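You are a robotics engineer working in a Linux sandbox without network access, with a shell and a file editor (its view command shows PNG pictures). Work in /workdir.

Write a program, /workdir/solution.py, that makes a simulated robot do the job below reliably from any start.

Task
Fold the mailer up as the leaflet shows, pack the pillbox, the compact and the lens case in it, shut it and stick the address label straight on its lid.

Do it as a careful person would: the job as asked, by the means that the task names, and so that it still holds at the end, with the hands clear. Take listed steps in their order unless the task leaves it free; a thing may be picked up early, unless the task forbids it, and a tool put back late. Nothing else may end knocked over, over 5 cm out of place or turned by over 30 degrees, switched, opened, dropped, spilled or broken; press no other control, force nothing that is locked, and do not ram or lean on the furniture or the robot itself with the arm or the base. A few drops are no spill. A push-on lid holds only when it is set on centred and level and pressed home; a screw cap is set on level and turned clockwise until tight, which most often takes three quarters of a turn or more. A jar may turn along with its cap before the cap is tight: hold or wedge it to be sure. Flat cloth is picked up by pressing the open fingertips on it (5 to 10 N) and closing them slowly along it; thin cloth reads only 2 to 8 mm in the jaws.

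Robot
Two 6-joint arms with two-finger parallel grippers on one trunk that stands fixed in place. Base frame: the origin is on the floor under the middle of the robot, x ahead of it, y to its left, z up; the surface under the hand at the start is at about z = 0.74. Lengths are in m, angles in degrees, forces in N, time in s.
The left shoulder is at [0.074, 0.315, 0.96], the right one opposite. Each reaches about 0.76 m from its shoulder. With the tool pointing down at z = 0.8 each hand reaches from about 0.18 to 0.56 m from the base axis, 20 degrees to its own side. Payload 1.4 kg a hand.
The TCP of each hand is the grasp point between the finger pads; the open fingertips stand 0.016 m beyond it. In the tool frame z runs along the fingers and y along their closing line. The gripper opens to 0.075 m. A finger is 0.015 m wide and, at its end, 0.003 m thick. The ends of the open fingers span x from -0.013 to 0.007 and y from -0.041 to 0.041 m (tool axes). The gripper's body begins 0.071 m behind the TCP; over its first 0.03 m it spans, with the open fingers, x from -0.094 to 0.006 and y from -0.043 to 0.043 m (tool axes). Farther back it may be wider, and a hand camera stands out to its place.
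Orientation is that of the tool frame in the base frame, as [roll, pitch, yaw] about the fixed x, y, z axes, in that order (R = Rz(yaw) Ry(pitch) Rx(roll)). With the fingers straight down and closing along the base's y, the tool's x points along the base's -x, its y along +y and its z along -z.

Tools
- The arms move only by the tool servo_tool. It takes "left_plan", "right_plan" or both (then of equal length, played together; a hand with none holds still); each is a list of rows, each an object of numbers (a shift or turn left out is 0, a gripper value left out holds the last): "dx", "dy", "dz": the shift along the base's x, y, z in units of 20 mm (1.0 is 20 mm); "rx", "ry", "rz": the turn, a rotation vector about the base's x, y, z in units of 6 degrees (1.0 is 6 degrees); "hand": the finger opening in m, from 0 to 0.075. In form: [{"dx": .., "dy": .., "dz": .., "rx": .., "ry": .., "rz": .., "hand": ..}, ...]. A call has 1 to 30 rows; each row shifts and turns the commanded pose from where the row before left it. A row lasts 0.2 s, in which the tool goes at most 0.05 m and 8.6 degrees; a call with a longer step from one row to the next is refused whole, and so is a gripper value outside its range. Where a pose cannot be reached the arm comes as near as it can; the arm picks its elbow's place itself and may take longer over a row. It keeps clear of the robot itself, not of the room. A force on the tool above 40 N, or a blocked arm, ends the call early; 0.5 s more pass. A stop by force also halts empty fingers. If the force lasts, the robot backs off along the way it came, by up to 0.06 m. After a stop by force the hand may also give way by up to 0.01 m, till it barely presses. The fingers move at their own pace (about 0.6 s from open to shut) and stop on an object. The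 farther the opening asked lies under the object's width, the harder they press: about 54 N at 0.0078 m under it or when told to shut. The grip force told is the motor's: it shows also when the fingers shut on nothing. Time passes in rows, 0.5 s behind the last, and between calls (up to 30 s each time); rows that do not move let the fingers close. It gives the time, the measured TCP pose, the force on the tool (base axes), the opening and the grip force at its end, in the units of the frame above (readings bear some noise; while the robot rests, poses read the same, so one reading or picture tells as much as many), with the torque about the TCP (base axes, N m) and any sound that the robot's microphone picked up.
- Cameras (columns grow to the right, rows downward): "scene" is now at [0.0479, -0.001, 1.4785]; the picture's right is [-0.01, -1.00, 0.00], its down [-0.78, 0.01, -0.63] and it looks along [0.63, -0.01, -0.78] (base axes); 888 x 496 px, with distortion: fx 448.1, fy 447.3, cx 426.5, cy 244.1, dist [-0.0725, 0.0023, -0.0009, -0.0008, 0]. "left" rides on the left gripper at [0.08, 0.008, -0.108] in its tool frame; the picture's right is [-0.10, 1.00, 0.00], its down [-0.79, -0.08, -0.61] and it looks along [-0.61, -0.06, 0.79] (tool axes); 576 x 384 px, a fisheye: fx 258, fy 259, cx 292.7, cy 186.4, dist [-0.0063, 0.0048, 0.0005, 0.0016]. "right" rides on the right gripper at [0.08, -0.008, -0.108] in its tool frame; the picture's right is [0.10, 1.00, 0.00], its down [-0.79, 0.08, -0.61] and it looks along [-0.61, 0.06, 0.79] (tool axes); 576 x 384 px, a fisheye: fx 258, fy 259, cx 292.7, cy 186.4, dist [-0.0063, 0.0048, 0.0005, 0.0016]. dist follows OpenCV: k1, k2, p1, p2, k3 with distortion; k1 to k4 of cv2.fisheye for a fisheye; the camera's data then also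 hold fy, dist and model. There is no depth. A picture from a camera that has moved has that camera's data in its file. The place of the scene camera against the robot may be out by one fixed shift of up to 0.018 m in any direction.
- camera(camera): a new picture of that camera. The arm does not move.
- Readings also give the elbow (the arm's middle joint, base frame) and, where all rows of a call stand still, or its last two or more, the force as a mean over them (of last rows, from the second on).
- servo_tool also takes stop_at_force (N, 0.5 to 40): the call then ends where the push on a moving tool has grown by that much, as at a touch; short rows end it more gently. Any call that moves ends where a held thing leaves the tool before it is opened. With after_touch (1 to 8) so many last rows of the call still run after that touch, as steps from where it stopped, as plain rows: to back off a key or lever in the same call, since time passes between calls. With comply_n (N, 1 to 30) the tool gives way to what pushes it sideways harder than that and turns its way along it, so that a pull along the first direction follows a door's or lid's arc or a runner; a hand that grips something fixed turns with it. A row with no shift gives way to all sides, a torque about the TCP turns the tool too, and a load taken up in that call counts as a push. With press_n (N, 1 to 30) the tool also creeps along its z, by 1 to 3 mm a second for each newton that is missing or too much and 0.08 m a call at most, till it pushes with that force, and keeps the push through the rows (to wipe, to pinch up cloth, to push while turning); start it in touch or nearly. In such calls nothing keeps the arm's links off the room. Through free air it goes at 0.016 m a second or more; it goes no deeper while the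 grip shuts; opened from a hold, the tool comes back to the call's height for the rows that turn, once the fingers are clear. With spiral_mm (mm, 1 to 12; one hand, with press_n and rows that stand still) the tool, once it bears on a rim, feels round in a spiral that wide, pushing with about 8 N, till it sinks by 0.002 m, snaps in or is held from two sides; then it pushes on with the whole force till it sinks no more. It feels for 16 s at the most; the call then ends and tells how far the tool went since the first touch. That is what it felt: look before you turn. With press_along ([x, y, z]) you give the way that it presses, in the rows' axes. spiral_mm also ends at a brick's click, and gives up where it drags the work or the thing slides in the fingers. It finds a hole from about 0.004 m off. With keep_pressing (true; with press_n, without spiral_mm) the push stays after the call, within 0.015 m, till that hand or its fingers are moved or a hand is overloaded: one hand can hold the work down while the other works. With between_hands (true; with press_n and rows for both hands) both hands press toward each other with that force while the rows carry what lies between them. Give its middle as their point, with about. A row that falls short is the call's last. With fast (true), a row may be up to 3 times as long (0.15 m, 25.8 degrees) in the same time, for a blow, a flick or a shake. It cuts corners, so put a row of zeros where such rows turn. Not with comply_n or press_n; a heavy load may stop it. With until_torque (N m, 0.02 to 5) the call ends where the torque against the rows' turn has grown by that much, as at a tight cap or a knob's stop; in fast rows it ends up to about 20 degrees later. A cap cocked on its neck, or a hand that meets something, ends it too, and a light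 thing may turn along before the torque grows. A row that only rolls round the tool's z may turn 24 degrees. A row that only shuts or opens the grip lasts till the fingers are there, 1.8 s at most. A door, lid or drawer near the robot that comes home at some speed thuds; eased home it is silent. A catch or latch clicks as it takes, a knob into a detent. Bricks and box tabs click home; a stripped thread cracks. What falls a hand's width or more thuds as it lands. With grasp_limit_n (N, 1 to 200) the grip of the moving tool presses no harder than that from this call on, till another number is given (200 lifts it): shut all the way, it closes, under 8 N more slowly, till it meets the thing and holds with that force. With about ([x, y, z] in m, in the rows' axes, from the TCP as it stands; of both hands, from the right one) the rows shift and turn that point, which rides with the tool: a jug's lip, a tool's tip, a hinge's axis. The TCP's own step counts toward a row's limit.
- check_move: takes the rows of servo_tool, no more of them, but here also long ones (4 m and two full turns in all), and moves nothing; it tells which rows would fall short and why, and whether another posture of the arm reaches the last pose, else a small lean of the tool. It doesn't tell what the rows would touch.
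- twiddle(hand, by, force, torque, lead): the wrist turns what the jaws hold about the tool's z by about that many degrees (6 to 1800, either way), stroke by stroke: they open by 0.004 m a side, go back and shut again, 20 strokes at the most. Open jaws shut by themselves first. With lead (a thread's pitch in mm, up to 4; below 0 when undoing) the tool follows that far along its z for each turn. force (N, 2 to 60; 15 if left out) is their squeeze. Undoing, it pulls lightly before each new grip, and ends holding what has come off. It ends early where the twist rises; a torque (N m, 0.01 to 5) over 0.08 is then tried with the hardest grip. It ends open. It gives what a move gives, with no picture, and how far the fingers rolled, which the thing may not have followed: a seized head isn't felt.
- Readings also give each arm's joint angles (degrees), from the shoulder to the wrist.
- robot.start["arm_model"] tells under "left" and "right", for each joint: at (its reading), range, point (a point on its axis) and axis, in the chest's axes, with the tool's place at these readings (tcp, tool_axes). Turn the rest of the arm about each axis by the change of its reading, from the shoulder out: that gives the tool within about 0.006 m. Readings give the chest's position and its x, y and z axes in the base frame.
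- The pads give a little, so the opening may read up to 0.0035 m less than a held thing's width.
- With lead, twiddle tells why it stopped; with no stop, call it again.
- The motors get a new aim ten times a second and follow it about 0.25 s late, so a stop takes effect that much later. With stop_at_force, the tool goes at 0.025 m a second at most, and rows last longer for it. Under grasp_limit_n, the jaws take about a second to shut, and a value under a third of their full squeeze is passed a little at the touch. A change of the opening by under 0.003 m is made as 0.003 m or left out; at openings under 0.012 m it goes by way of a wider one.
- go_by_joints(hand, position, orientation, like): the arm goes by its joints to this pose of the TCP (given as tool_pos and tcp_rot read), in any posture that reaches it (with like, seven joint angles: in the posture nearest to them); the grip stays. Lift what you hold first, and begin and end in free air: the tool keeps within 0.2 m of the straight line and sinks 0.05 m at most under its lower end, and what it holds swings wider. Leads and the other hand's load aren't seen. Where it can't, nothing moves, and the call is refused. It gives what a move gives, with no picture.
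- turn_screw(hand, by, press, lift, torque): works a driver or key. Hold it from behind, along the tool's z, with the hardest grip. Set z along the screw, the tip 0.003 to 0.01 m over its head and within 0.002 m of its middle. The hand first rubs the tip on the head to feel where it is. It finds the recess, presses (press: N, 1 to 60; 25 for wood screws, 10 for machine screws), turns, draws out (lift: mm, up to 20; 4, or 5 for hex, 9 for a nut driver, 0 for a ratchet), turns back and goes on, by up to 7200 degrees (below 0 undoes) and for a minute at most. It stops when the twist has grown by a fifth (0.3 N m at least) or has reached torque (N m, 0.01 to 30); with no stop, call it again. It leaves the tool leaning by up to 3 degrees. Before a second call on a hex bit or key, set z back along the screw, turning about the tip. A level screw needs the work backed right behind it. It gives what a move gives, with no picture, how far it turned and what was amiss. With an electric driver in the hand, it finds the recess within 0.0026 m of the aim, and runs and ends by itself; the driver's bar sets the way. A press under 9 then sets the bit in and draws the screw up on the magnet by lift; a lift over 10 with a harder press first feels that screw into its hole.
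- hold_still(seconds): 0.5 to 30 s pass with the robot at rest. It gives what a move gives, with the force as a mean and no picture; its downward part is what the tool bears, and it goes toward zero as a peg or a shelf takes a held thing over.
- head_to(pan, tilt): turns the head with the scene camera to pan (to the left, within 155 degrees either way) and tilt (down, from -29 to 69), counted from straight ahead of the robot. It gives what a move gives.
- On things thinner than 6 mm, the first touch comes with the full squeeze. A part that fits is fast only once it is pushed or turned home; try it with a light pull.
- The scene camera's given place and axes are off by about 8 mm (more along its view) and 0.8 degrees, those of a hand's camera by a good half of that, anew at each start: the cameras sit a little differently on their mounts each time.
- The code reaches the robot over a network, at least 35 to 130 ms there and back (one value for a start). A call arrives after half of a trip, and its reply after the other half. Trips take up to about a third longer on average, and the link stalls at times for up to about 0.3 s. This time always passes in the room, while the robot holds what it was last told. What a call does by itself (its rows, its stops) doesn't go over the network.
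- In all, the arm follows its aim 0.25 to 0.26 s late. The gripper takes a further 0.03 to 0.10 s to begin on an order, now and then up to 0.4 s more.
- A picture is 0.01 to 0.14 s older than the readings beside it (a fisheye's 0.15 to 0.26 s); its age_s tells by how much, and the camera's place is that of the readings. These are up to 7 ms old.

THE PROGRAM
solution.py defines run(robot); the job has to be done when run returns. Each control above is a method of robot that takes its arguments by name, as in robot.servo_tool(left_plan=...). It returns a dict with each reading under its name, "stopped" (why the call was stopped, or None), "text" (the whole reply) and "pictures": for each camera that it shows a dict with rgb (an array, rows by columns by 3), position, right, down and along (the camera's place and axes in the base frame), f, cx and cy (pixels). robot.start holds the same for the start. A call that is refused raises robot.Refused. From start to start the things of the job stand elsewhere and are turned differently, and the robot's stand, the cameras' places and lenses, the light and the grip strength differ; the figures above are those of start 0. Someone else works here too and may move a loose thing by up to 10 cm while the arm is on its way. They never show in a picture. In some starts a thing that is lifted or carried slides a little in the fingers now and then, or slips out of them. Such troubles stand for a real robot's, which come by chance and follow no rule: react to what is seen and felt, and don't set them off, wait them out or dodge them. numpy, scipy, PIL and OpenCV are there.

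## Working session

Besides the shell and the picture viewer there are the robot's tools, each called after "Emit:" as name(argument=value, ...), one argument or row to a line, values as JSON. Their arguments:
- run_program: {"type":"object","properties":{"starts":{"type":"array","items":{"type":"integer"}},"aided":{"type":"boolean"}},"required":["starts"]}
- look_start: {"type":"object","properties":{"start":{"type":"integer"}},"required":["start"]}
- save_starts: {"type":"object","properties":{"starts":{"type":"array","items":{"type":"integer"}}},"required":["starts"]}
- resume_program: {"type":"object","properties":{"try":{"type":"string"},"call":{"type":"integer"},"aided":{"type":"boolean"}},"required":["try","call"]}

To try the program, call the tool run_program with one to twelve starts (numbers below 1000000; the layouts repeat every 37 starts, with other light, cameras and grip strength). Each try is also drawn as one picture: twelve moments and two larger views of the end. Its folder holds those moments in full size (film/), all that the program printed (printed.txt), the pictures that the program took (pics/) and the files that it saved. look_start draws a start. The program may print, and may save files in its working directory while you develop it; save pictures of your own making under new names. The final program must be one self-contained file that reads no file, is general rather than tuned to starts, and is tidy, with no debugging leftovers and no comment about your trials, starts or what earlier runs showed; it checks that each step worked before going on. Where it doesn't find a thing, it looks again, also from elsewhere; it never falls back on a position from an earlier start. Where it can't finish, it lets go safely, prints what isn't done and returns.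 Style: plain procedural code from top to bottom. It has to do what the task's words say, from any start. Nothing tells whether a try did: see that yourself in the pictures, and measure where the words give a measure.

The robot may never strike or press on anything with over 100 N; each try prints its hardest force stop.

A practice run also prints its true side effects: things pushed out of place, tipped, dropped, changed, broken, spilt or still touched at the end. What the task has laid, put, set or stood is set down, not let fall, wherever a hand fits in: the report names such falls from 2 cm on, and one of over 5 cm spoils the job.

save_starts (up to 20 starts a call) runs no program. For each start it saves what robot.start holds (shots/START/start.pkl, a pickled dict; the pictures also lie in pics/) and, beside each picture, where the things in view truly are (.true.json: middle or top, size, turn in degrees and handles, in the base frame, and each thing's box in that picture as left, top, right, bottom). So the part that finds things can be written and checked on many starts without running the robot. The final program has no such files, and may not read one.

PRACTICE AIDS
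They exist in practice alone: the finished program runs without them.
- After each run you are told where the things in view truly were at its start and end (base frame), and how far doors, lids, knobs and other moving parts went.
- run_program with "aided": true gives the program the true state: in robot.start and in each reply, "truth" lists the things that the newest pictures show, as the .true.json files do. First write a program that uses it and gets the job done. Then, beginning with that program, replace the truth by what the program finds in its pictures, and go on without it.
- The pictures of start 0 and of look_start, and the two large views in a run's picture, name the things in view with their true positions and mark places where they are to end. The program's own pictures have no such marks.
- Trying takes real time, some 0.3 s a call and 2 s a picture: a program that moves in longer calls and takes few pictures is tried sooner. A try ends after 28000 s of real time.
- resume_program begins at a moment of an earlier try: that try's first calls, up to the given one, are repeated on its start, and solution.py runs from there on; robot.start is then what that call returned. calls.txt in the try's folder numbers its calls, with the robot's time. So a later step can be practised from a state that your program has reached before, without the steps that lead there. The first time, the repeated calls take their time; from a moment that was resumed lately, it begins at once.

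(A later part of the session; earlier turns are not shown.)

```bash
cd /workdir; cp dev/final_124.py solution.py; for d in runs/132_*; do echo "## $d"; grep -h "BLIND\|TROUBLE\|close by\|in glare\|on lid\|rbe=.*rfe\|lbe=.*lfe\|NEAR\|hover" $d/log.txt | grep -v " pic " | cut -c1-110; grep -h " raised " $d/log.txt | cut -c1-75; done
```

```text
## runs/132_start1210
0/0 BLIND
55/97 spot board close by 0.00 [424. 194. 750.] 37 err [ -21.5 -252.9] -35
57/100 spot board close by 1.24 [503. 462. 750.] -16 err [57.5 15.1] -88
61/106 spot label close by 0.50 [ 559. -222.  815.] -96 err [77.5 78.1] -86
63/108 spot label close by 1.84 [ 473. -307.  815.] -10 err [-8.5 -6.9] 0
328/649 look 41 q 0.62 err [-1.4 -0.8] -0 lbe=93(93) lfe=93(92) back=60() front=84()
365/720 look 42 q 0.60 err [-1.2 -0.8] -0 rbe=93() rfe=94() back=59() front=82()
483/948 spot board close by 0.00 [496. 194. 750.] -20 err [  50.5 -252.9] 88
485/951 spot board close by 1.24 [502. 463. 750.] -16 err [56.5 16.1] -88
486/953 spot pillbox in glare 0.00 [365. 454. 758.] -96 err [  0.5 -18.9] 12
488/957 spot pillbox close by 0.30 [768. 168. 758.] 80 err [ 403.5 -304.9] 8
490/960 spot pillbox close by 1.16 [491. 434. 768.] -82 err [126.5 -38.9] 26
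493/965 spot compact close by 0.01 [647. 446. 757.] 0 err [206.5  -1.9] -72
495/968 spot compact close by 3.28 [439. 451. 767.] 0 err [-1.5  3.1] -72
498/973 spot lens case close by 0.35 [786. 199. 757.] 8 err [ 269.5 -224.9] -63
500/976 spot lens case close by 3.22 [517. 427. 767.] -111 err [0.5 3.1] -2
505/984 hover pillbox 0.33 [  5. -25.   0.] -5.0
505/984 TROUBLE the pillbox was moved
524/1010 spot board close by 0.00 [424. 194. 750.] -96 err [ -21.5 -252.9] 12
526/1012 spot board close by 1.24 [505. 471. 750.] -16 err [59.5 24.1] -88
527/1015 spot pillbox in glare 0.00 [492. 424. 768.] 36 err [127.5 -48.9] -36
529/1018 spot pillbox close by 0.24 [768. 168. 758.] 78 err [ 403.5 -304.9] 6
531/1021 spot pillbox close by 1.19 [490. 441. 768.] -82 err [125.5 -31.9] 26
534/1026 spot compact close by 0.00 [607. 445. 757.] 0 err [166.5  -2.9] -72
536/1028 spot compact close by 3.35 [438. 451. 767.] 0 err [-2.5  3.1] -72
539/1034 spot lens case close by 0.36 [632. 296. 757.] 98 err [ 115.5 -127.9] 26
541/1037 spot lens case close by 3.18 [515. 427. 767.] -110 err [-1.5  3.1] -2
546/1046 hover pillbox 0.59 [19. -2.  0.] 12.0
546/1046 TROUBLE the pillbox was moved
565/1071 spot board close by 0.00 [577. 416. 750.] -24 err [131.5 -30.9] 84
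567/1074 spot board close by 1.29 [493. 433. 750.] 69 err [ 47.5 -13.9] -3
568/1076 spot pillbox in glare 0.00 [383. 430. 768.] -44 err [ 18.5 -42.9] 64
570/1080 spot pillbox close by 0.20 [768. 168. 758.] 84 err [ 403.5 -304.9] 12
572/1082 spot pillbox close by 1.09 [492. 440. 768.] -85 err [127.5 -32.9] 23
575/1087 spot compact close by 0.00 [604. 419. 767.] 0 err [163.5 -28.9] -72
577/1090 spot compact close by 3.31 [438. 451. 767.] 0 err [-2.5  3.1] -72
580/1095 spot lens case close by 0.35 [776. 189. 757.] 136 err [ 259.5 -234.9] 64
582/1098 spot lens case close by 3.16 [516. 426. 767.] -112 err [-0.5  2.1] -4
587/1107 hover pillbox 0.50 [17. -5.  0.] 12.0
587/1107 TROUBLE the pillbox was moved
606/1132 spot board close by 0.00 [487. 317. 750.] -16 err [  41.5 -129.9] -88
608/1135 spot board close by 1.32 [489. 435. 750.] 69 err [ 43.5 -11.9] -3
609/1137 spot pillbox in glare 0.00 [383. 430. 768.] -44 err [ 18.5 -42.9] 64
611/1141 spot pillbox close by 0.22 [799. 181. 758.] -22 err [ 434.5 -291.9] 86
613/1144 spot pillbox close by 1.17 [492. 434. 768.] -85 err [127.5 -38.9] 23
616/1149 spot compact close by 0.00 [641. 445. 757.] 0 err [200.5  -2.9] -72
618/1151 spot compact close by 3.40 [438. 451. 767.] 0 err [-2.5  3.1] -72
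621/1156 spot lens case close by 0.32 [573. 262. 757.] 98 err [  56.5 -161.9] 26
623/1159 spot lens case close by 3.17 [516. 426. 767.] -111 err [-0.5  2.1] -2
627/1167 hover pillbox 0.45 [10. 11.  0.] -10.5
627/1167 TROUBLE the pillbox was moved
646/1192 spot board close by 0.00 [491. 196. 750.] -30 err [  45.5 -250.9] 78
648/1195 spot board close by 1.24 [506. 474. 750.] -16 err [60.5 27.1] -88
649/1197 spot pillbox in glare 0.00 [492. 424. 768.] 36 err [127.5 -48.9] -36
651/1201 spot pillbox close by 0.26 [767. 168. 758.] 86 err [ 402.5 -304.9] 14
653/1204 spot pillbox close by 1.23 [492. 434. 768.] -84 err [127.5 -38.9] 24
656/1209 spot compact close by 0.01 [608. 417. 757.] 0 err [167.5 -30.9] -72
658/1211 spot compact close by 3.31 [438. 451. 767.] 0 err [-2.5  3.1] -72
661/1217 spot lens case close by 0.33 [774. 214. 757.] -118 err [ 257.5 -209.9] -10
663/1219 spot lens case close by 3.22 [515. 427. 767.] -110 err [-1.5  3.1] -2
668/1229 hover pillbox 0.49 [ 6. 12.  0.] -12.0
668/1229 TROUBLE the pillbox was moved
381/754 >> 43 raised right at [  7.9 -87.4 111.7] off [ 3.4 -1.2  2.9] rot 
443/874 >> 46 raised left at [  8.3  86.8 112.3] off [3.8 0.6 3.5] rot [-0.
## runs/132_start1214
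285/554 look 34 q 0.50 err [-1.2 -1.2] 1 lbe=93() lfe=92(92) back=61() front=83()
319/619 look 35 q 0.51 err [-1.2 -1. ] 1 rbe=92() rfe=92(92) back=61() front=82()
420/808 spot pillbox in glare 1.55 [635. 260. 768.] 16 err [-6.5  4.1] 3
424/817 hover pillbox 1.62 [5. 3. 0.] -2.5
459/873 hover compact 2.24 [-6.  4.  0.] 0.0
493/924 hover lens case 2.09 [-5.  2.  0.] -0.5
646/1186 hover label 1.75 [-2. -3.  0.] 0.0 err [-1.5 -6.9] 1
646/1186 NEAR FEEDER (1, 1)
647/1191 NEAR FEEDER (1, 1)
648/1192 NEAR FEEDER (1, 1)
649/1193 NEAR FEEDER (1, 1)
650/1194 NEAR FEEDER (1, 1)
651/1195 NEAR FEEDER (0, 1)
652/1197 NEAR FEEDER (0, 1)
653/1198 NEAR FEEDER (0, 1)
654/1199 NEAR FEEDER (-1, 1)
655/1201 NEAR FEEDER (4, 1)
680/1248 on lid 3.06 [  2. -13.] -0.3 err [ 0.4 -0.6] 2
698/1280 on lid 2.67 [  4.1 -13. ] 0.3 err [ 2.6 -0.1] 2
334/650 >> 36 raised right at [  7.2 -85.5 109.5] off [2.8 0.7 0.7] rot [ 0
380/739 >> 38 raised left at [ 11.5  86.9 110.1] off [7.1 0.7 1.3] rot [-0.
## runs/132_start1300
287/545 look 34 q 0.68 err [-1.6  1. ] -2 lbe=92() lfe=90() back=60() front=84()
324/612 look 35 q 0.68 err [-1.6  0.5] -2 rbe=94(94) rfe=93(93) back=60() front=84()
435/812 hover pillbox 2.00 [3. 3. 0.] 1.5
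470/867 hover compact 2.50 [0. 3. 0.] 0.0
504/915 hover lens case 2.21 [-1.  2.  0.] 1.0
646/1159 hover label 1.94 [-4.  4.  0.] -3.0 err [-23.1   0.2] -4
646/1159 NEAR FEEDER (5, 1)
647/1164 NEAR FEEDER (5, 1)
648/1166 NEAR FEEDER (5, 1)
649/1166 NEAR FEEDER (5, 1)
650/1167 NEAR FEEDER (5, 1)
651/1168 NEAR FEEDER (3, 1)
652/1170 NEAR FEEDER (3, 1)
653/1172 NEAR FEEDER (3, 1)
654/1172 NEAR FEEDER (2, 1)
655/1174 NEAR FEEDER (2, 1)
656/1176 NEAR FEEDER (2, 1)
657/1177 NEAR FEEDER (2, 1)
658/1178 NEAR FEEDER (2, 1)
659/1179 NEAR FEEDER (2, 1)
660/1180 NEAR FEEDER (7, 1)
685/1229 on lid 5.29 [  6. -19.] -1.6 err [0.9 0.9] -4
703/1259 on lid 5.26 [  6. -19.] -1.4 err [0.5 1.7] -4
340/644 >> 36 raised right at [  4.6 -86.5 110.4] off [ 0.1 -0.3  1.6] rot 
393/739 >> 38 raised left at [  7.2  86.4 110.5] off [2.7 0.2 1.7] rot [-0.
## runs/132_start1301
0/0 BLIND
54/92 spot board close by 0.00 [479. 194. 750.] -16 err [  37.8 -260.7] -2
56/95 spot board close by 1.91 [442. 461. 750.] -16 err [0.8 6.3] -2
60/100 spot label close by 0.81 [ 553. -277.  815.] -53 err [ 8.8 11.3] -20
62/103 spot label close by 1.48 [ 529. -295.  815.] -33 err [-15.2  -6.7] -0
268/510 look 35 q 0.55 err [-1.8  1.5] -1 lbe=90(90) lfe=94(94) back=60() front=84(84)
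303/577 look 36 q 0.55 err [-1.   1.5] -1 rbe=91() rfe=95() back=61() front=84(84)
406/772 spot board close by 0.00 [484. 195. 750.] 28 err [  42.8 -259.7] 42
408/774 spot board close by 1.95 [442. 461. 750.] -16 err [0.8 6.3] -2
409/776 spot pillbox in glare 0.00 [465. 541. 768.] -16 err [3.8 4.3] -2
411/780 spot pillbox close by 0.00 [632. 381. 758.] -96 err [ 170.8 -155.7] -82
413/782 spot pillbox close by 1.90 [469. 542. 768.] -15 err [7.8 5.3] -0
416/787 spot compact close by 0.00 [593. 469. 757.] 0 err [149.8   9.3] 14
418/790 spot compact close by 3.19 [444. 462. 767.] 0 err [0.8 2.3] 14
421/795 spot lens case close by 0.47 [600. 290. 757.] 151 err [175.8 -91.7] -15
423/798 spot lens case close by 2.04 [426. 385. 767.] 164 err [1.8 3.3] -2
426/803 hover pillbox 1.71 [-2. -1.  0.] 1.0
459/855 spot board close by 0.00 [460. 194. 750.] 34 err [  18.8 -260.7] 48
461/858 spot board close by 1.83 [442. 461. 750.] -16 err [0.8 6.3] -2
464/863 spot compact close by 0.00 [597. 486. 757.] 0 err [153.8  26.3] 14
466/865 spot compact close by 3.15 [445. 463. 767.] 0 err [1.8 3.3] 14
469/870 spot lens case close by 0.46 [592. 287. 757.] 158 err [167.8 -94.7] -8
471/873 spot lens case close by 2.01 [427. 385. 767.] 164 err [2.8 3.3] -2
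476/880 hover compact 2.76 [-2.  1.  0.] 0.0
505/924 spot board close by 0.00 [494. 196. 750.] -24 err [  52.8 -258.7] -10
507/927 spot board close by 2.11 [442. 462. 750.] -16 err [0.8 7.3] -2
510/932 spot lens case close by 0.44 [594. 294. 757.] 146 err [169.8 -87.7] -20
512/935 spot lens case close by 1.84 [428. 385. 767.] 164 err [3.8 3.3] -2
515/940 hover lens case 2.87 [0. 0. 0.] 0.5
664/1197 spot label close by 0.90 [ 550. -278.  815.] -52 err [ 5.8 10.3] -19
666/1200 spot label close by 1.35 [ 531. -295.  815.] -33 err [-13.2  -6.7] -0
672/1207 hover label 1.76 [5. 3. 0.] -0.0 err [-8.2 -3.7] -0
672/1207 NEAR FEEDER (0, 1)
673/1211 NEAR FEEDER (0, 1)
674/1212 NEAR FEEDER (0, 1)
675/1213 NEAR FEEDER (0, 1)
676/1214 NEAR FEEDER (0, 1)
677/1215 NEAR FEEDER (0, 1)
678/1217 NEAR FEEDER (0, 1)
679/1218 NEAR FEEDER (0, 1)
680/1219 NEAR FEEDER (-1, 1)
681/1221 NEAR FEEDER (4, 1)
704/1266 on lid 4.61 [  3.2 -10.9] 1.5 err [0.6 1. ] -0
706/1271 on lid close by 2.16 [  4.2 -11.9] -0.0 err [ 1.6 -0. ] -2
725/1303 on lid 4.14 [  2.1 -13. ] 1.1 err [0.6 1.2] -0
727/1309 on lid close by 1.82 [  6.2 -15.9] 2.1 err [ 4.6 -1.8] 0
317/608 >> 37 raised right at [  5.6 -87.3 110.6] off [ 1.2 -1.1  1.8] rot 
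369/704 >> 39 raised left at [  8.8  87.1 110.4] off [4.4 0.9 1.6] rot [-0.
## runs/132_start1302
293/556 look 34 q 0.57 err [-4.6 -0.5] 2 lbe=87() lfe=90(91) back=61() front=85()
326/620 look 35 q 0.58 err [-4.6 -0.5] 2 rbe=91() rfe=95(96) back=62() front=84()
432/816 hover pillbox 1.86 [3. 2. 0.] 0.5
467/871 hover compact 2.32 [-3.  2.  0.] 0.0
499/919 hover lens case 2.16 [1. 1. 0.] 0.0
650/1176 hover label 1.84 [-1.  0.  0.] -2.5 err [8.1 0. ] 0
650/1176 NEAR FEEDER (0, 1)
651/1181 NEAR FEEDER (0, 1)
652/1182 NEAR FEEDER (0, 1)
653/1183 NEAR FEEDER (0, 1)
654/1184 NEAR FEEDER (0, 1)
655/1184 NEAR FEEDER (0, 1)
656/1186 NEAR FEEDER (0, 1)
657/1188 NEAR FEEDER (0, 1)
658/1188 NEAR FEEDER (-1, 1)
659/1190 NEAR FEEDER (4, 1)
684/1239 on lid 4.42 [  1.5 -22. ] 1.6 err [-4.1 -0.8] 4
702/1270 on lid 4.44 [  3.5 -22.1] 1.8 err [-2.1 -0.6] 4
341/650 >> 36 raised right at [  5.3 -90.7 110.1] off [ 0.8 -4.5  1.3] rot 
389/740 >> 38 raised left at [  6.2  85.9 110.6] off [ 1.8 -0.3  1.8] rot [
## runs/132_start1303
0/0 BLIND
54/90 spot board close by 2.07 [642. 386. 750.] 16 err [1.5 0.3] -0
58/96 spot label close by 0.58 [ 526. -322.  815.] -7 err [-13.5  -7.7] 4
60/99 spot label close by 1.74 [ 531. -319.  815.] -14 err [-8.5 -4.7] -2
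278/525 look 35 q 0.72 err [0.3 1.3] -1 lbe=87(87) lfe=94(94) back=59() front=86()
315/592 look 36 q 0.70 err [0.3 1.3] -1 rbe=93() rfe=92() back=60() front=84()
431/798 spot board close by 2.02 [645. 384. 750.] 16 err [ 4.5 -1.7] -0
432/801 spot pillbox in glare 0.00 [626. 467. 768.] 16 err [ 8.5 -0.7] 0
434/805 spot pillbox close by 1.83 [635. 472. 768.] 15 err [17.5  4.3] -2
437/810 spot compact close by 3.19 [644. 391. 767.] 0 err [4.5 0.3] -16
440/816 spot lens case close by 3.12 [665. 313. 767.] -167 err [ 3.5 -0.7] -3
445/825 hover pillbox 2.05 [-6. -2.  0.] -1.0
478/876 spot board close by 2.13 [644. 384. 750.] 16 err [ 3.5 -1.7] -0
481/882 spot compact close by 3.15 [647. 391. 767.] 0 err [7.5 0.3] -16
484/888 spot lens case close by 3.14 [667. 313. 767.] -168 err [ 5.5 -0.7] -4
489/897 hover compact 2.70 [0. 1. 0.] 0.0
520/943 spot board close by 2.44 [645. 385. 750.] 16 err [ 4.5 -0.7] -0
523/949 spot lens case close by 3.12 [665. 313. 767.] -168 err [ 3.5 -0.7] -4
526/956 hover lens case 2.64 [10.  0.  0.] 1.5
676/1210 spot label close by 0.65 [ 529. -322.  815.] -7 err [-10.5  -7.7] 4
678/1212 spot label close by 1.59 [ 528. -319.  815.] -14 err [-11.5  -4.7] -2
682/1217 hover label 1.91 [6. 0. 0.] 0.0 err [-5.5 -4.7] -2
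682/1217 NEAR FEEDER (0, 1)
683/1222 NEAR FEEDER (0, 1)
684/1223 NEAR FEEDER (0, 1)
685/1224 NEAR FEEDER (0, 1)
686/1225 NEAR FEEDER (0, 1)
687/1226 NEAR FEEDER (0, 1)
688/1228 NEAR FEEDER (0, 1)
689/1229 NEAR FEEDER (0, 1)
690/1230 NEAR FEEDER (-1, 1)
691/1232 NEAR FEEDER (4, 1)
716/1278 on lid 6.60 [  5.2 -22. ] -1.1 err [2.7 1.2] -2
718/1283 on lid close by 0.61 [  5.2 -24. ] 3.4 err [ 2.7 -0.8] 3
719/1286 TROUBLE the label is not on the lid
735/1301 on lid 6.58 [  4.2 -23. ] 0.4 err [1.9 0.2] 0
737/1306 on lid close by 0.42 [  9.2 -24.9] 6.4 err [ 6.9 -1.8] 6
741/1313 spot label close by 0.22 [ 522. -341.  815.] 14 err [ 106.5 -357.7] 14
743/1316 spot label close by 0.34 [ 471. -350.  815.] 14 err [  55.5 -366.7] 14
745/1319 spot label close by 0.34 [ 469. -306.  815.] -14 err [  53.5 -322.7] -14
745/1319 TROUBLE the label is not to be seen
761/1334 on lid 6.56 [  5.2 -22. ] -1.1 err [2.9 1.2] -2
763/1340 on lid close by 0.53 [ 14.2 -21.9] -1.1 err [11.9  1.2] -2
767/1346 spot label close by 0.21 [ 520. -341.  815.] 14 err [ 104.5 -357.7] 14
769/1349 spot label close by 0.36 [ 473. -349.  815.] 14 err [  57.5 -365.7] 14
771/1352 spot label close by 0.25 [ 463. -304.  815.] -14 err [  47.5 -320.7] -14
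771/1352 TROUBLE the label is not to be seen
787/1367 on lid 6.57 [  5.2 -22. ] -1.1 err [2.9 1.2] -2
789/1372 on lid close by 0.38 [ 16.2 -32.9] 30.4 err [13.9 -9.8] 30
793/1379 spot label close by 0.21 [ 522. -344.  815.] 14 err [ 106.5 -360.7] 14
795/1382 spot label close by 0.37 [ 474. -350.  815.] 14 err [  58.5 -366.7] 14
797/1384 spot label close by 0.24 [ 465. -304.  815.] -14 err [  49.5 -320.7] -14
797/1384 TROUBLE the label is not to be seen
813/1400 on lid 6.56 [  4.2 -23. ] 0.4 err [1.9 0.2] 0
815/1405 on lid close by 0.44 [  7.2 -26. ] 6.4 err [ 4.9 -2.8] 6
819/1412 spot label close by 0.22 [ 524. -346.  815.] 14 err [ 108.5 -362.7] 14
821/1414 spot label close by 0.36 [ 472. -348.  815.] 14 err [  56.5 -364.7] 14
823/1417 spot label close by 0.31 [ 465. -308.  815.] -14 err [  49.5 -324.7] -14
823/1417 TROUBLE the label is not to be seen
331/624 >> 37 raised right at [  5.6 -87.  107.6] off [ 1.2 -0.8 -1.2] rot 
389/726 >> 39 raised left at [  7.4  86.7 109.9] off [2.9 0.5 1.1] rot [-0.
## runs/132_start1304
286/539 look 34 q 0.59 err [1.3 0.8] -1 lbe=90() lfe=92() back=58() front=84(83)
323/606 look 35 q 0.60 err [2.1 0. ] -1 rbe=92(92) rfe=96(95) back=60() front=83()
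431/803 hover pillbox 1.84 [0. 4. 0.] 0.5
465/857 hover compact 2.29 [-5.  6.  0.] 0.0
499/906 hover lens case 2.74 [-4.  3.  0.] -0.0
651/1156 hover label 2.54 [-1.  4.  0.] -1.0 err [-13.7  -0.5] -2
651/1156 NEAR FEEDER (2, 1)
652/1162 NEAR FEEDER (2, 1)
653/1162 NEAR FEEDER (2, 1)
654/1164 NEAR FEEDER (2, 1)
655/1164 NEAR FEEDER (2, 1)
656/1166 NEAR FEEDER (2, 1)
657/1167 NEAR FEEDER (2, 1)
658/1168 NEAR FEEDER (2, 1)
659/1169 NEAR FEEDER (0, 1)
660/1171 NEAR FEEDER (5, 1)
685/1219 on lid 5.39 [  3.1 -19. ] 0.4 err [3.5 0.6] 0
703/1249 on lid 5.55 [  5.2 -19. ] -0.9 err [5.3 0.6] -2
339/638 >> 36 raised right at [  4.2 -86.4 105.4] off [-0.2 -0.2 -3.3] rot 
389/728 >> 38 raised left at [  8.7  86.1 111.5] off [ 4.2 -0.1  2.7] rot [
## runs/132_start1305
310/596 look 36 q 0.63 err [-0.9  0.2] -1 lbe=88() lfe=93() back=60() front=82()
345/662 look 37 q 0.60 err [-1.1  0.2] -1 rbe=95(96) rfe=93(93) back=61() front=77()
466/884 hover pillbox 1.83 [-2. -3.  0.] 0.5
499/936 hover compact 2.29 [ 2. -2.  0.] 0.0
531/984 hover lens case 2.67 [-1.  0.  0.] -2.0
683/1239 hover label 1.43 [ 4. -3.  0.] 0.0 err [-9.6 -2.7] 0
683/1239 NEAR FEEDER (0, 1)
684/1244 NEAR FEEDER (0, 1)
685/1244 NEAR FEEDER (0, 1)
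686/1246 NEAR FEEDER (0, 1)
687/1246 NEAR FEEDER (0, 1)
688/1247 NEAR FEEDER (0, 1)
689/1249 NEAR FEEDER (0, 1)
690/1250 NEAR FEEDER (0, 1)
691/1251 NEAR FEEDER (-1, 1)
692/1253 NEAR FEEDER (4, 1)
715/1300 on lid 4.01 [ -0. -17.] 0.4 err [ 0.3 -0.6] 0
733/1330 on lid 4.07 [  0. -17.] 0.6 err [ 0.1 -0.8] 0
360/693 >> 38 raised right at [  5.6 -87.5 110.3] off [ 1.1 -1.3  1.5] rot 
416/794 >> 40 raised left at [ 10.7  87.2 111.4] off [6.3 1.  2.6] rot [ 0.
```

```bash
cd /workdir && ls && cat src/look.py && wc -l src/*.py
```

```text
__pycache__
dev
pics
runs
shots
solution.py
src
src_080
src_083
src_086
src_091
src_098
src_104
src_105
src_106
src_109
src_118
src_124
start0


FLOOR = TABLE + CARD / 2
SURVEY = (((0.0, 0.03, 0.08), 150, 10, 0), ((-0.03, 0.02, 0.07), 80, 13, -21), ((0.02, 0.0, 0.07), 130, 35, 0),
          ((-0.06, -0.03, 0.07), 220, 5, 14), ((0.03, 0.07, 0.07), 180, 0, 25), ((-0.07, 0.03, 0.08), 130, -3, -9),
          ((0.0, 0.06, 0.09), 200, 30, 25))


def mirror(hand, T):
    """What is a pose for the left hand, as the same pose for this hand on its own side."""
    m = np.array([1, SIDE[hand], 1, 1])
    return T * m * m[:, None]


def find_blank():
    """A scene picture, and the flat blank's pose in that camera's axes."""
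    for tilt in (56, 50, 63):
        S['reply'] = S['robot'].head_to(pan=0, tilt=tilt)
        pic = picture('scene')
        C = cam_pose(pic)
        maps = edge_maps(pic, arms_in(pic, C))
        B = search_card(pic, C, maps, frame(None, (0.44, -0.04, FLOOR)), {}, 0.3, 88)
        X, count = fit_blank(pic, inv(C) @ fit_card(pic, C, maps, B, {}, {})[0], (8, 6, 4, 3, 3))
        note('blank', count, (C @ X)[:3, 3] * 1000, yaw_of(C @ X))  #dev
        if count > 300:
            return pic, X
    raise Failed('the flat mailer is not to be seen')


def survey(hand, B):
    """Pictures of the blank from this hand in several postures."""
    base = np.array([0.06, 0.3 * SIDE[hand], FLOOR])
    middle = base + unit(B[:3, 3] - base) * min(np.linalg.norm(B[:3, 3] - base), 0.49)
    above = moved(mirror(hand, pose((-0.04, 0.08, 0.15), 150)), *middle)
    move(0.2, **{hand: (above, WIDE)})
    views = []
    for key in SURVEY:
        T = moved(mirror(hand, pose(*key)), *middle)
        if reach_margin(hand, [blend(wanted(hand), T, s) for s in (0.25, 0.5, 0.75, 1)]) > 0.05:
            move(rest=2, **{hand: T})
            settle(hand, within=0.002, tries=1)
            views.append(dict(hand=hand, pic=picture(hand), q=motor_angles(hand), way=S[hand]['way'].copy()))
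    move(0.2, **{hand: above})
    park(hand)
    return views


def fit_views(views, B):
    """Find the blank in the hands' pictures and calibrate the arms on them."""
    tips = {}
    for hand in SIDE:
        found = [(v['pic'], t) for v in views if v['hand'] == hand for t in [find_tips(v['pic'])] if t is not None]
        if found:
            tips[hand] = found[0][0], np.median([t for _, t in found], 0)
    starts = [planar(x, y) for x in (0, -0.018, 0.018) for y in (0, -0.018, 0.018)]
    for _ in range(3):
        for v in views:
            H = S[v['hand']]
            X = inv(fk(v['hand'], v['q'] + H['offset'] - H['play'] * v['way']) @ H['eye']) @ B
            v['X'], v['count'] = max((fit_blank(v['pic'], X @ start) for start in starts), key=lambda fit: fit[1])
        good = [v for v in views if v['count'] > 110]
        B, misfit = calibrate(good, tips, B)
        starts = starts[:1]
        note('calibrated', [int(v['count']) for v in views], '%.2f' % misfit, B[:3, 3] * 1000, yaw_of(B))  #dev
    return B, misfit < 1.6 and all(sum(v['hand'] == hand for v in good) > 3 and hand in tips for hand in SIDE)


def get_bearings():
    """Find the blank, and on it learn where the hands and all cameras truly are."""
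    park('left', 'right')
    pic, X = find_blank()
    for _ in range(3):
        before = cam_pose(pic) @ X
        B = up(planar(*before[:2, 3], yaw_of(before)), FLOOR)
        views = survey('left', B) + survey('right', B)
        pic, X = find_blank()
        shift = inv(before) @ cam_pose(pic) @ X
        if np.linalg.norm(shift[:2, 3]) > 0.004 or abs(yaw_of(shift)) > 1:
            continue
        B, good = fit_views(views, B)
        if good:
            S.update(box=B, scene=B @ inv(X), angles={})
            calibrated()  #dev
            return
    raise Failed('the arms could not be calibrated on the blank')


def sight(guesses, free, wide=False):
    """From a new scene picture: the mailer's pose, its angles after the likeliest guess, and how well they fit."""
    pic, C = picture('scene'), S['scene']
    maps = edge_maps(pic, arms_in(pic, C))
    fits = []
    for guess in guesses:
        angles = {**S['angles'], **guess}
        near = fit_card(pic, C, maps, S['box'], angles, free)
        rough = search_card(pic, C, maps, S['box'], angles, *((0.3, 88) if wide else (0.12, 32)))
        far = fit_card(pic, C, maps, rough, angles, free)
        fits.append(far if far[2] > max(near[2] + 0.06, 0.32) else near)
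    best = max(fits, key=lambda fit: fit[2])
    looked(*best[:2], free, best[2], [fit[2] for fit in fits])  #dev
    return best


def look(*guesses, free=None, wide=False):
    """Update the mailer's pose, and those of its angles that are free within a range."""
    for wide in (wide, True):
        B, angles, fit = sight(guesses or [{}], free or {}, wide)
        if fit > 0.22:
            S.update(box=B, angles=angles)
            return
    raise Failed('the mailer is not to be seen')


def has_moved():
    """Whether the mailer is plainly seen to lie elsewhere than it did; the arms may hide much of it."""
    B, _, fit = sight([{}], {})
    off = inv(S['box']) @ B
    if fit > 0.32 and (np.linalg.norm(off[:2, 3]) > 0.006 or abs(yaw_of(off)) > 2.5):
        S['box'] = B
        return True
    return False


def ways_to_see(hand, name, pic):
    """The views in which to seek a thing, one after the other: first the scene picture, then the hand's own from above."""
    yield pic, S['scene'], *(((0.46, 0.22), 0.4) if name in PACKING else ((0.46, 0.38 * SIDE[hand]), 0.3)), ''
    if name + ' in glare' in LOOKS:
        yield pic, S['scene'], S['board'][:2, 3], 0.11, ' in glare'
    for x, y in ((0.6, 0.37), (0.42, 0.4), (0.33, 0.2)):
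        move(0.18, **{hand: (mirror(hand, pose((x, y, 0.93), 180, 30)), WIDE)})
        yield picture(hand), eye_of(hand), (x, y * SIDE[hand]), 0.17, ' close by'


def spot(hand, *names):
    """Find things on the hand's side of the table."""
    scene = picture('scene')
    for name in names:
        for pic, C, middle, reach, how in ways_to_see(hand, name, scene):
            T, sure = locate(pic, C, name, middle, reach, how)
            if name in DEV.get('blind', ()) and how != ' close by': sure = 0  #dev
            spotted(name + how, T, sure)  #dev
            if sure > 1 and np.abs(T[:2, 3] - middle).max() < reach - 0.01:
                S[name] = T
                break
        else:
            raise Failed('the %s is not to be seen' % name)
        if pic is not scene:
            park(hand)


def find_stands():
    spot('left', 'board')
    spot('right', 'label')
    park('left', 'right')
    35 src/cam.py
   140 src/card.py
   172 src/dbg.py
   576 src/erect.py
    72 src/flat.py
     5 src/head.py
   138 src/kin.py
   155 src/label.py
   154 src/look.py
    81 src/main.py
    78 src/model.py
   293 src/motion.py
   167 src/pack.py
   169 src/shut.py
   111 src/things.py
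    27 src/tips.py
  2373 total
```

```bash
cd /workdir && cat src/things.py
```

```text
def disc(x, r):
    return [(x + r * math.cos(a), r * math.sin(a)) for a in np.arange(24) * math.pi / 12]


def oblong(x, length, width):
    return [(x + i * length / 2, j * width / 2) for i, j in ((1, 1), (-1, 1), (-1, -1), (1, -1))]


def tints(view):
    """How much each pixel has of each tint; the view's colours are shares of the table's."""
    r, g, b, ink = np.moveaxis(view + np.float32((0.03, 0.03, 0.03, 0)), -1, 0)
    pale, deep = np.clip((b / r - 1.45) / 0.25, 0, 1), np.clip((b / r - 1.65) / 0.3, 0, 1)
    return {'pink': np.clip((np.minimum(r, b) / g - 1) / 0.6, 0, 1),
            'green': np.clip((g / np.maximum(r, 0.78 * b) - 1.03) / 0.4, 0, 1),
            'teal': np.clip((g / r - 1.3) / 0.5, 0, 1) * np.clip((g / b - 0.7) / 0.15, 0, 1),
            'blue': deep * b / 1.7,
            'slate': deep * np.minimum(b / 0.7, 1),
            'pale': pale * np.minimum(b / 1.3, 1),
            'ink': pale * np.minimum(ink / 0.1, 2),
            'white': np.minimum(b, 2 * r) / 1.5,
            'cool': np.clip(b / r, 1.35, 2)}


# For each thing: the height of its top, and how far either way it may be turned.
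STANDS = {'pillbox': (0.018, 90), 'compact': (0.017, 0), 'lens case': (0.017, 180), 'board': (0.01, 90), 'label': (0.075, 90)}
TWO_CAPS = [('green', disc(0.016, 0.0135), 0.009, 1), ('white', disc(-0.016, 0.0135), 0.012, 0.5)]
# How things look: the least score to trust, and the parts of the top, each as (tint, outline, how far down the tint
# goes, how much it counts against the part when seen beside it).
LOOKS = {'pillbox': (0.72, [('blue', oblong(0, 0.098, 0.032), 0.018, 0.5)]),
         'pillbox in glare': (0.42, [('white', oblong(0, 0.098, 0.032), 0.018, 1), ('slate', oblong(0, 0.11, 0.08), 0, 0)]),
         'pillbox close by': (0.35, [('pale', oblong(0, 0.098, 0.032), 0.018, 0.3), ('ink', oblong(0, 0.094, 0.01), 0, 1)]),
         'pillbox in the mailer': (0.15, [('slate', oblong(0, 0.098, 0.032), 0.018, 1)]),
         'compact': (0.22, [('pink', disc(0, 0.027), 0.015, 1)]),
         'compact in the mailer': (0.09, [('pink', disc(0, 0.027), 0.015, 1)]),
         'lens case': (0.45, TWO_CAPS),
         'lens case close by': (0.3, TWO_CAPS),
         'lens case in the mailer': (0.3, [('teal', *TWO_CAPS[0][1:]), TWO_CAPS[1]]),
         'board': (0.35, [('slate', oblong(0, 0.126, 0.246), 0, 0.5)]),
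         'label': (0.35, [('white', oblong(0, 0.09, 0.06), 0, 1), ('slate', oblong(0.072, 0.045, 0.11), 0, 0)]),
         'label on the lid': (0.06, [('cool', oblong(0, 0.09, 0.06), 0, 1), ('ink', oblong(0, 0.08, 0.05), 0, 1)])}


def plan_view(pic, C, x, y, z):
    """The picture laid on the level z over the grid of x and y: its colours in shares of the table's, and its thin dark strokes."""
    grid = np.stack(np.broadcast_arrays(x[:, None], y, z), -1)
    rgb = pic['rgb'].astype(np.float32)
    r, g, b = np.moveaxis(rgb, -1, 0) + 1
    wood = (r > 1.12 * g) & (g > 1.25 * b) & (r > 0.35 * np.percentile(r, 95))
    table = np.median(rgb[wood], 0) if wood.mean() > 0.03 else np.percentile(r, 70) * np.array([1, 0.78, 0.52])
    level = cv2.GaussianBlur(g + b, (0, 0), 0.6)
    ink = cv2.GaussianBlur(1 - level / cv2.morphologyEx(level, cv2.MORPH_CLOSE, np.ones((5, 5))), (0, 0), 0.8)
    return sample(np.dstack([rgb / table, ink]).astype(np.float32), project(pic, C, grid))


def match(pic, C, parts, z, middle, reach, step, turns):
    """The pose within reach of middle at which the parts of a top, on the level z, fit best, and its score."""
    half = int((max(np.linalg.norm(part[1], axis=1).max() for part in parts) + 0.03) / step)
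    line = np.arange(-half - int(reach / step), half + int(reach / step) + 1) * step
    tint = tints(plan_view(pic, C, middle[0] + line, middle[1] + line, z))
    slant = np.clip((C[:2, 3] - middle) / (C[2, 3] - z), -2, 2)

    def area(points):
        corners = cv2.convexHull(np.round((points[:, ::-1] / step + half) * 16).astype(np.int32))
        return cv2.fillPoly(np.zeros((2 * half + 1,) * 2, np.uint8), [corners], 255, cv2.LINE_AA, 4).astype(np.float32)

    def mean(colour, mask):
        return cv2.matchTemplate(tint[colour], mask / mask.sum(), cv2.TM_CCORR)

    best = (None, -9)
    for turn in turns:
        R, score = rz(math.radians(turn)), 1
        for colour, outline, depth, against in parts:
            top = np.array(outline) @ R[:2, :2].T
            whole = np.r_[top, top + depth * slant]
            beside = np.maximum(*(mean(colour, area(np.r_[whole, whole + side * R[:2, 1]]) - area(whole))
                                  for side in (0.006, -0.006)))
            within = 0.85 * mean(colour, area(top)) + 0.15 * mean(colour, area(whole))
            score = score * np.maximum(within - against * beside, 0) ** (1 / len(parts))
        i, j = np.unravel_index(score.argmax(), score.shape)
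        if score[i, j] > best[1]:
            best = frame(R, (middle[0] + line[half + i], middle[1] + line[half + j], z)), float(score[i, j])
    return best


def find(pic, C, name, base, middle, reach, how='', yaw=None):
    """Pose of the top of a thing that stands on the level base, and how sure that is (1 is sure enough).
    With a yaw, the thing is known to be turned about so."""
    (height, turn), (least, parts) = STANDS[name], LOOKS.get(name + how, LOOKS[name])
    turns = np.arange(-turn, turn + 1, 6) if yaw is None or not turn else yaw + np.arange(-6, 7, 6)
    T, _ = match(pic, C, parts, base + height, middle, reach, 0.003, turns)
    turns = yaw_of(T) + (np.arange(-6, 6.1, 0.5) if turn else np.zeros(1))
    T, score = match(pic, C, parts, base + height, T[:2, 3], 0.008, 0.001, turns)
    return T, score / least


def outside(points, T, length, breadth):
    """How far the nearest of the points is from an oblong; below 0 if inside."""
    d = np.abs(apply(inv(T), points)[..., :2]) - (length / 2, breadth / 2)
    return np.min(np.linalg.norm(np.maximum(d, 0), axis=-1) + np.minimum(d.max(-1), 0))


def locate(pic, C, name, middle, reach, how='', yaw=None):
    """Find a thing; a small one may stand on the board or on the table."""
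    if name not in ('board', 'label'):
        T, sure = find(pic, C, name, TABLE + STANDS['board'][0], middle, reach, how, yaw)
        if outside(T[:3, 3], S['board'], 0.13, 0.25) < 0:
            return T, sure
        middle, reach = T[:2, 3], 0.02
    return find(pic, C, name, TABLE, middle, reach, how, yaw)
```

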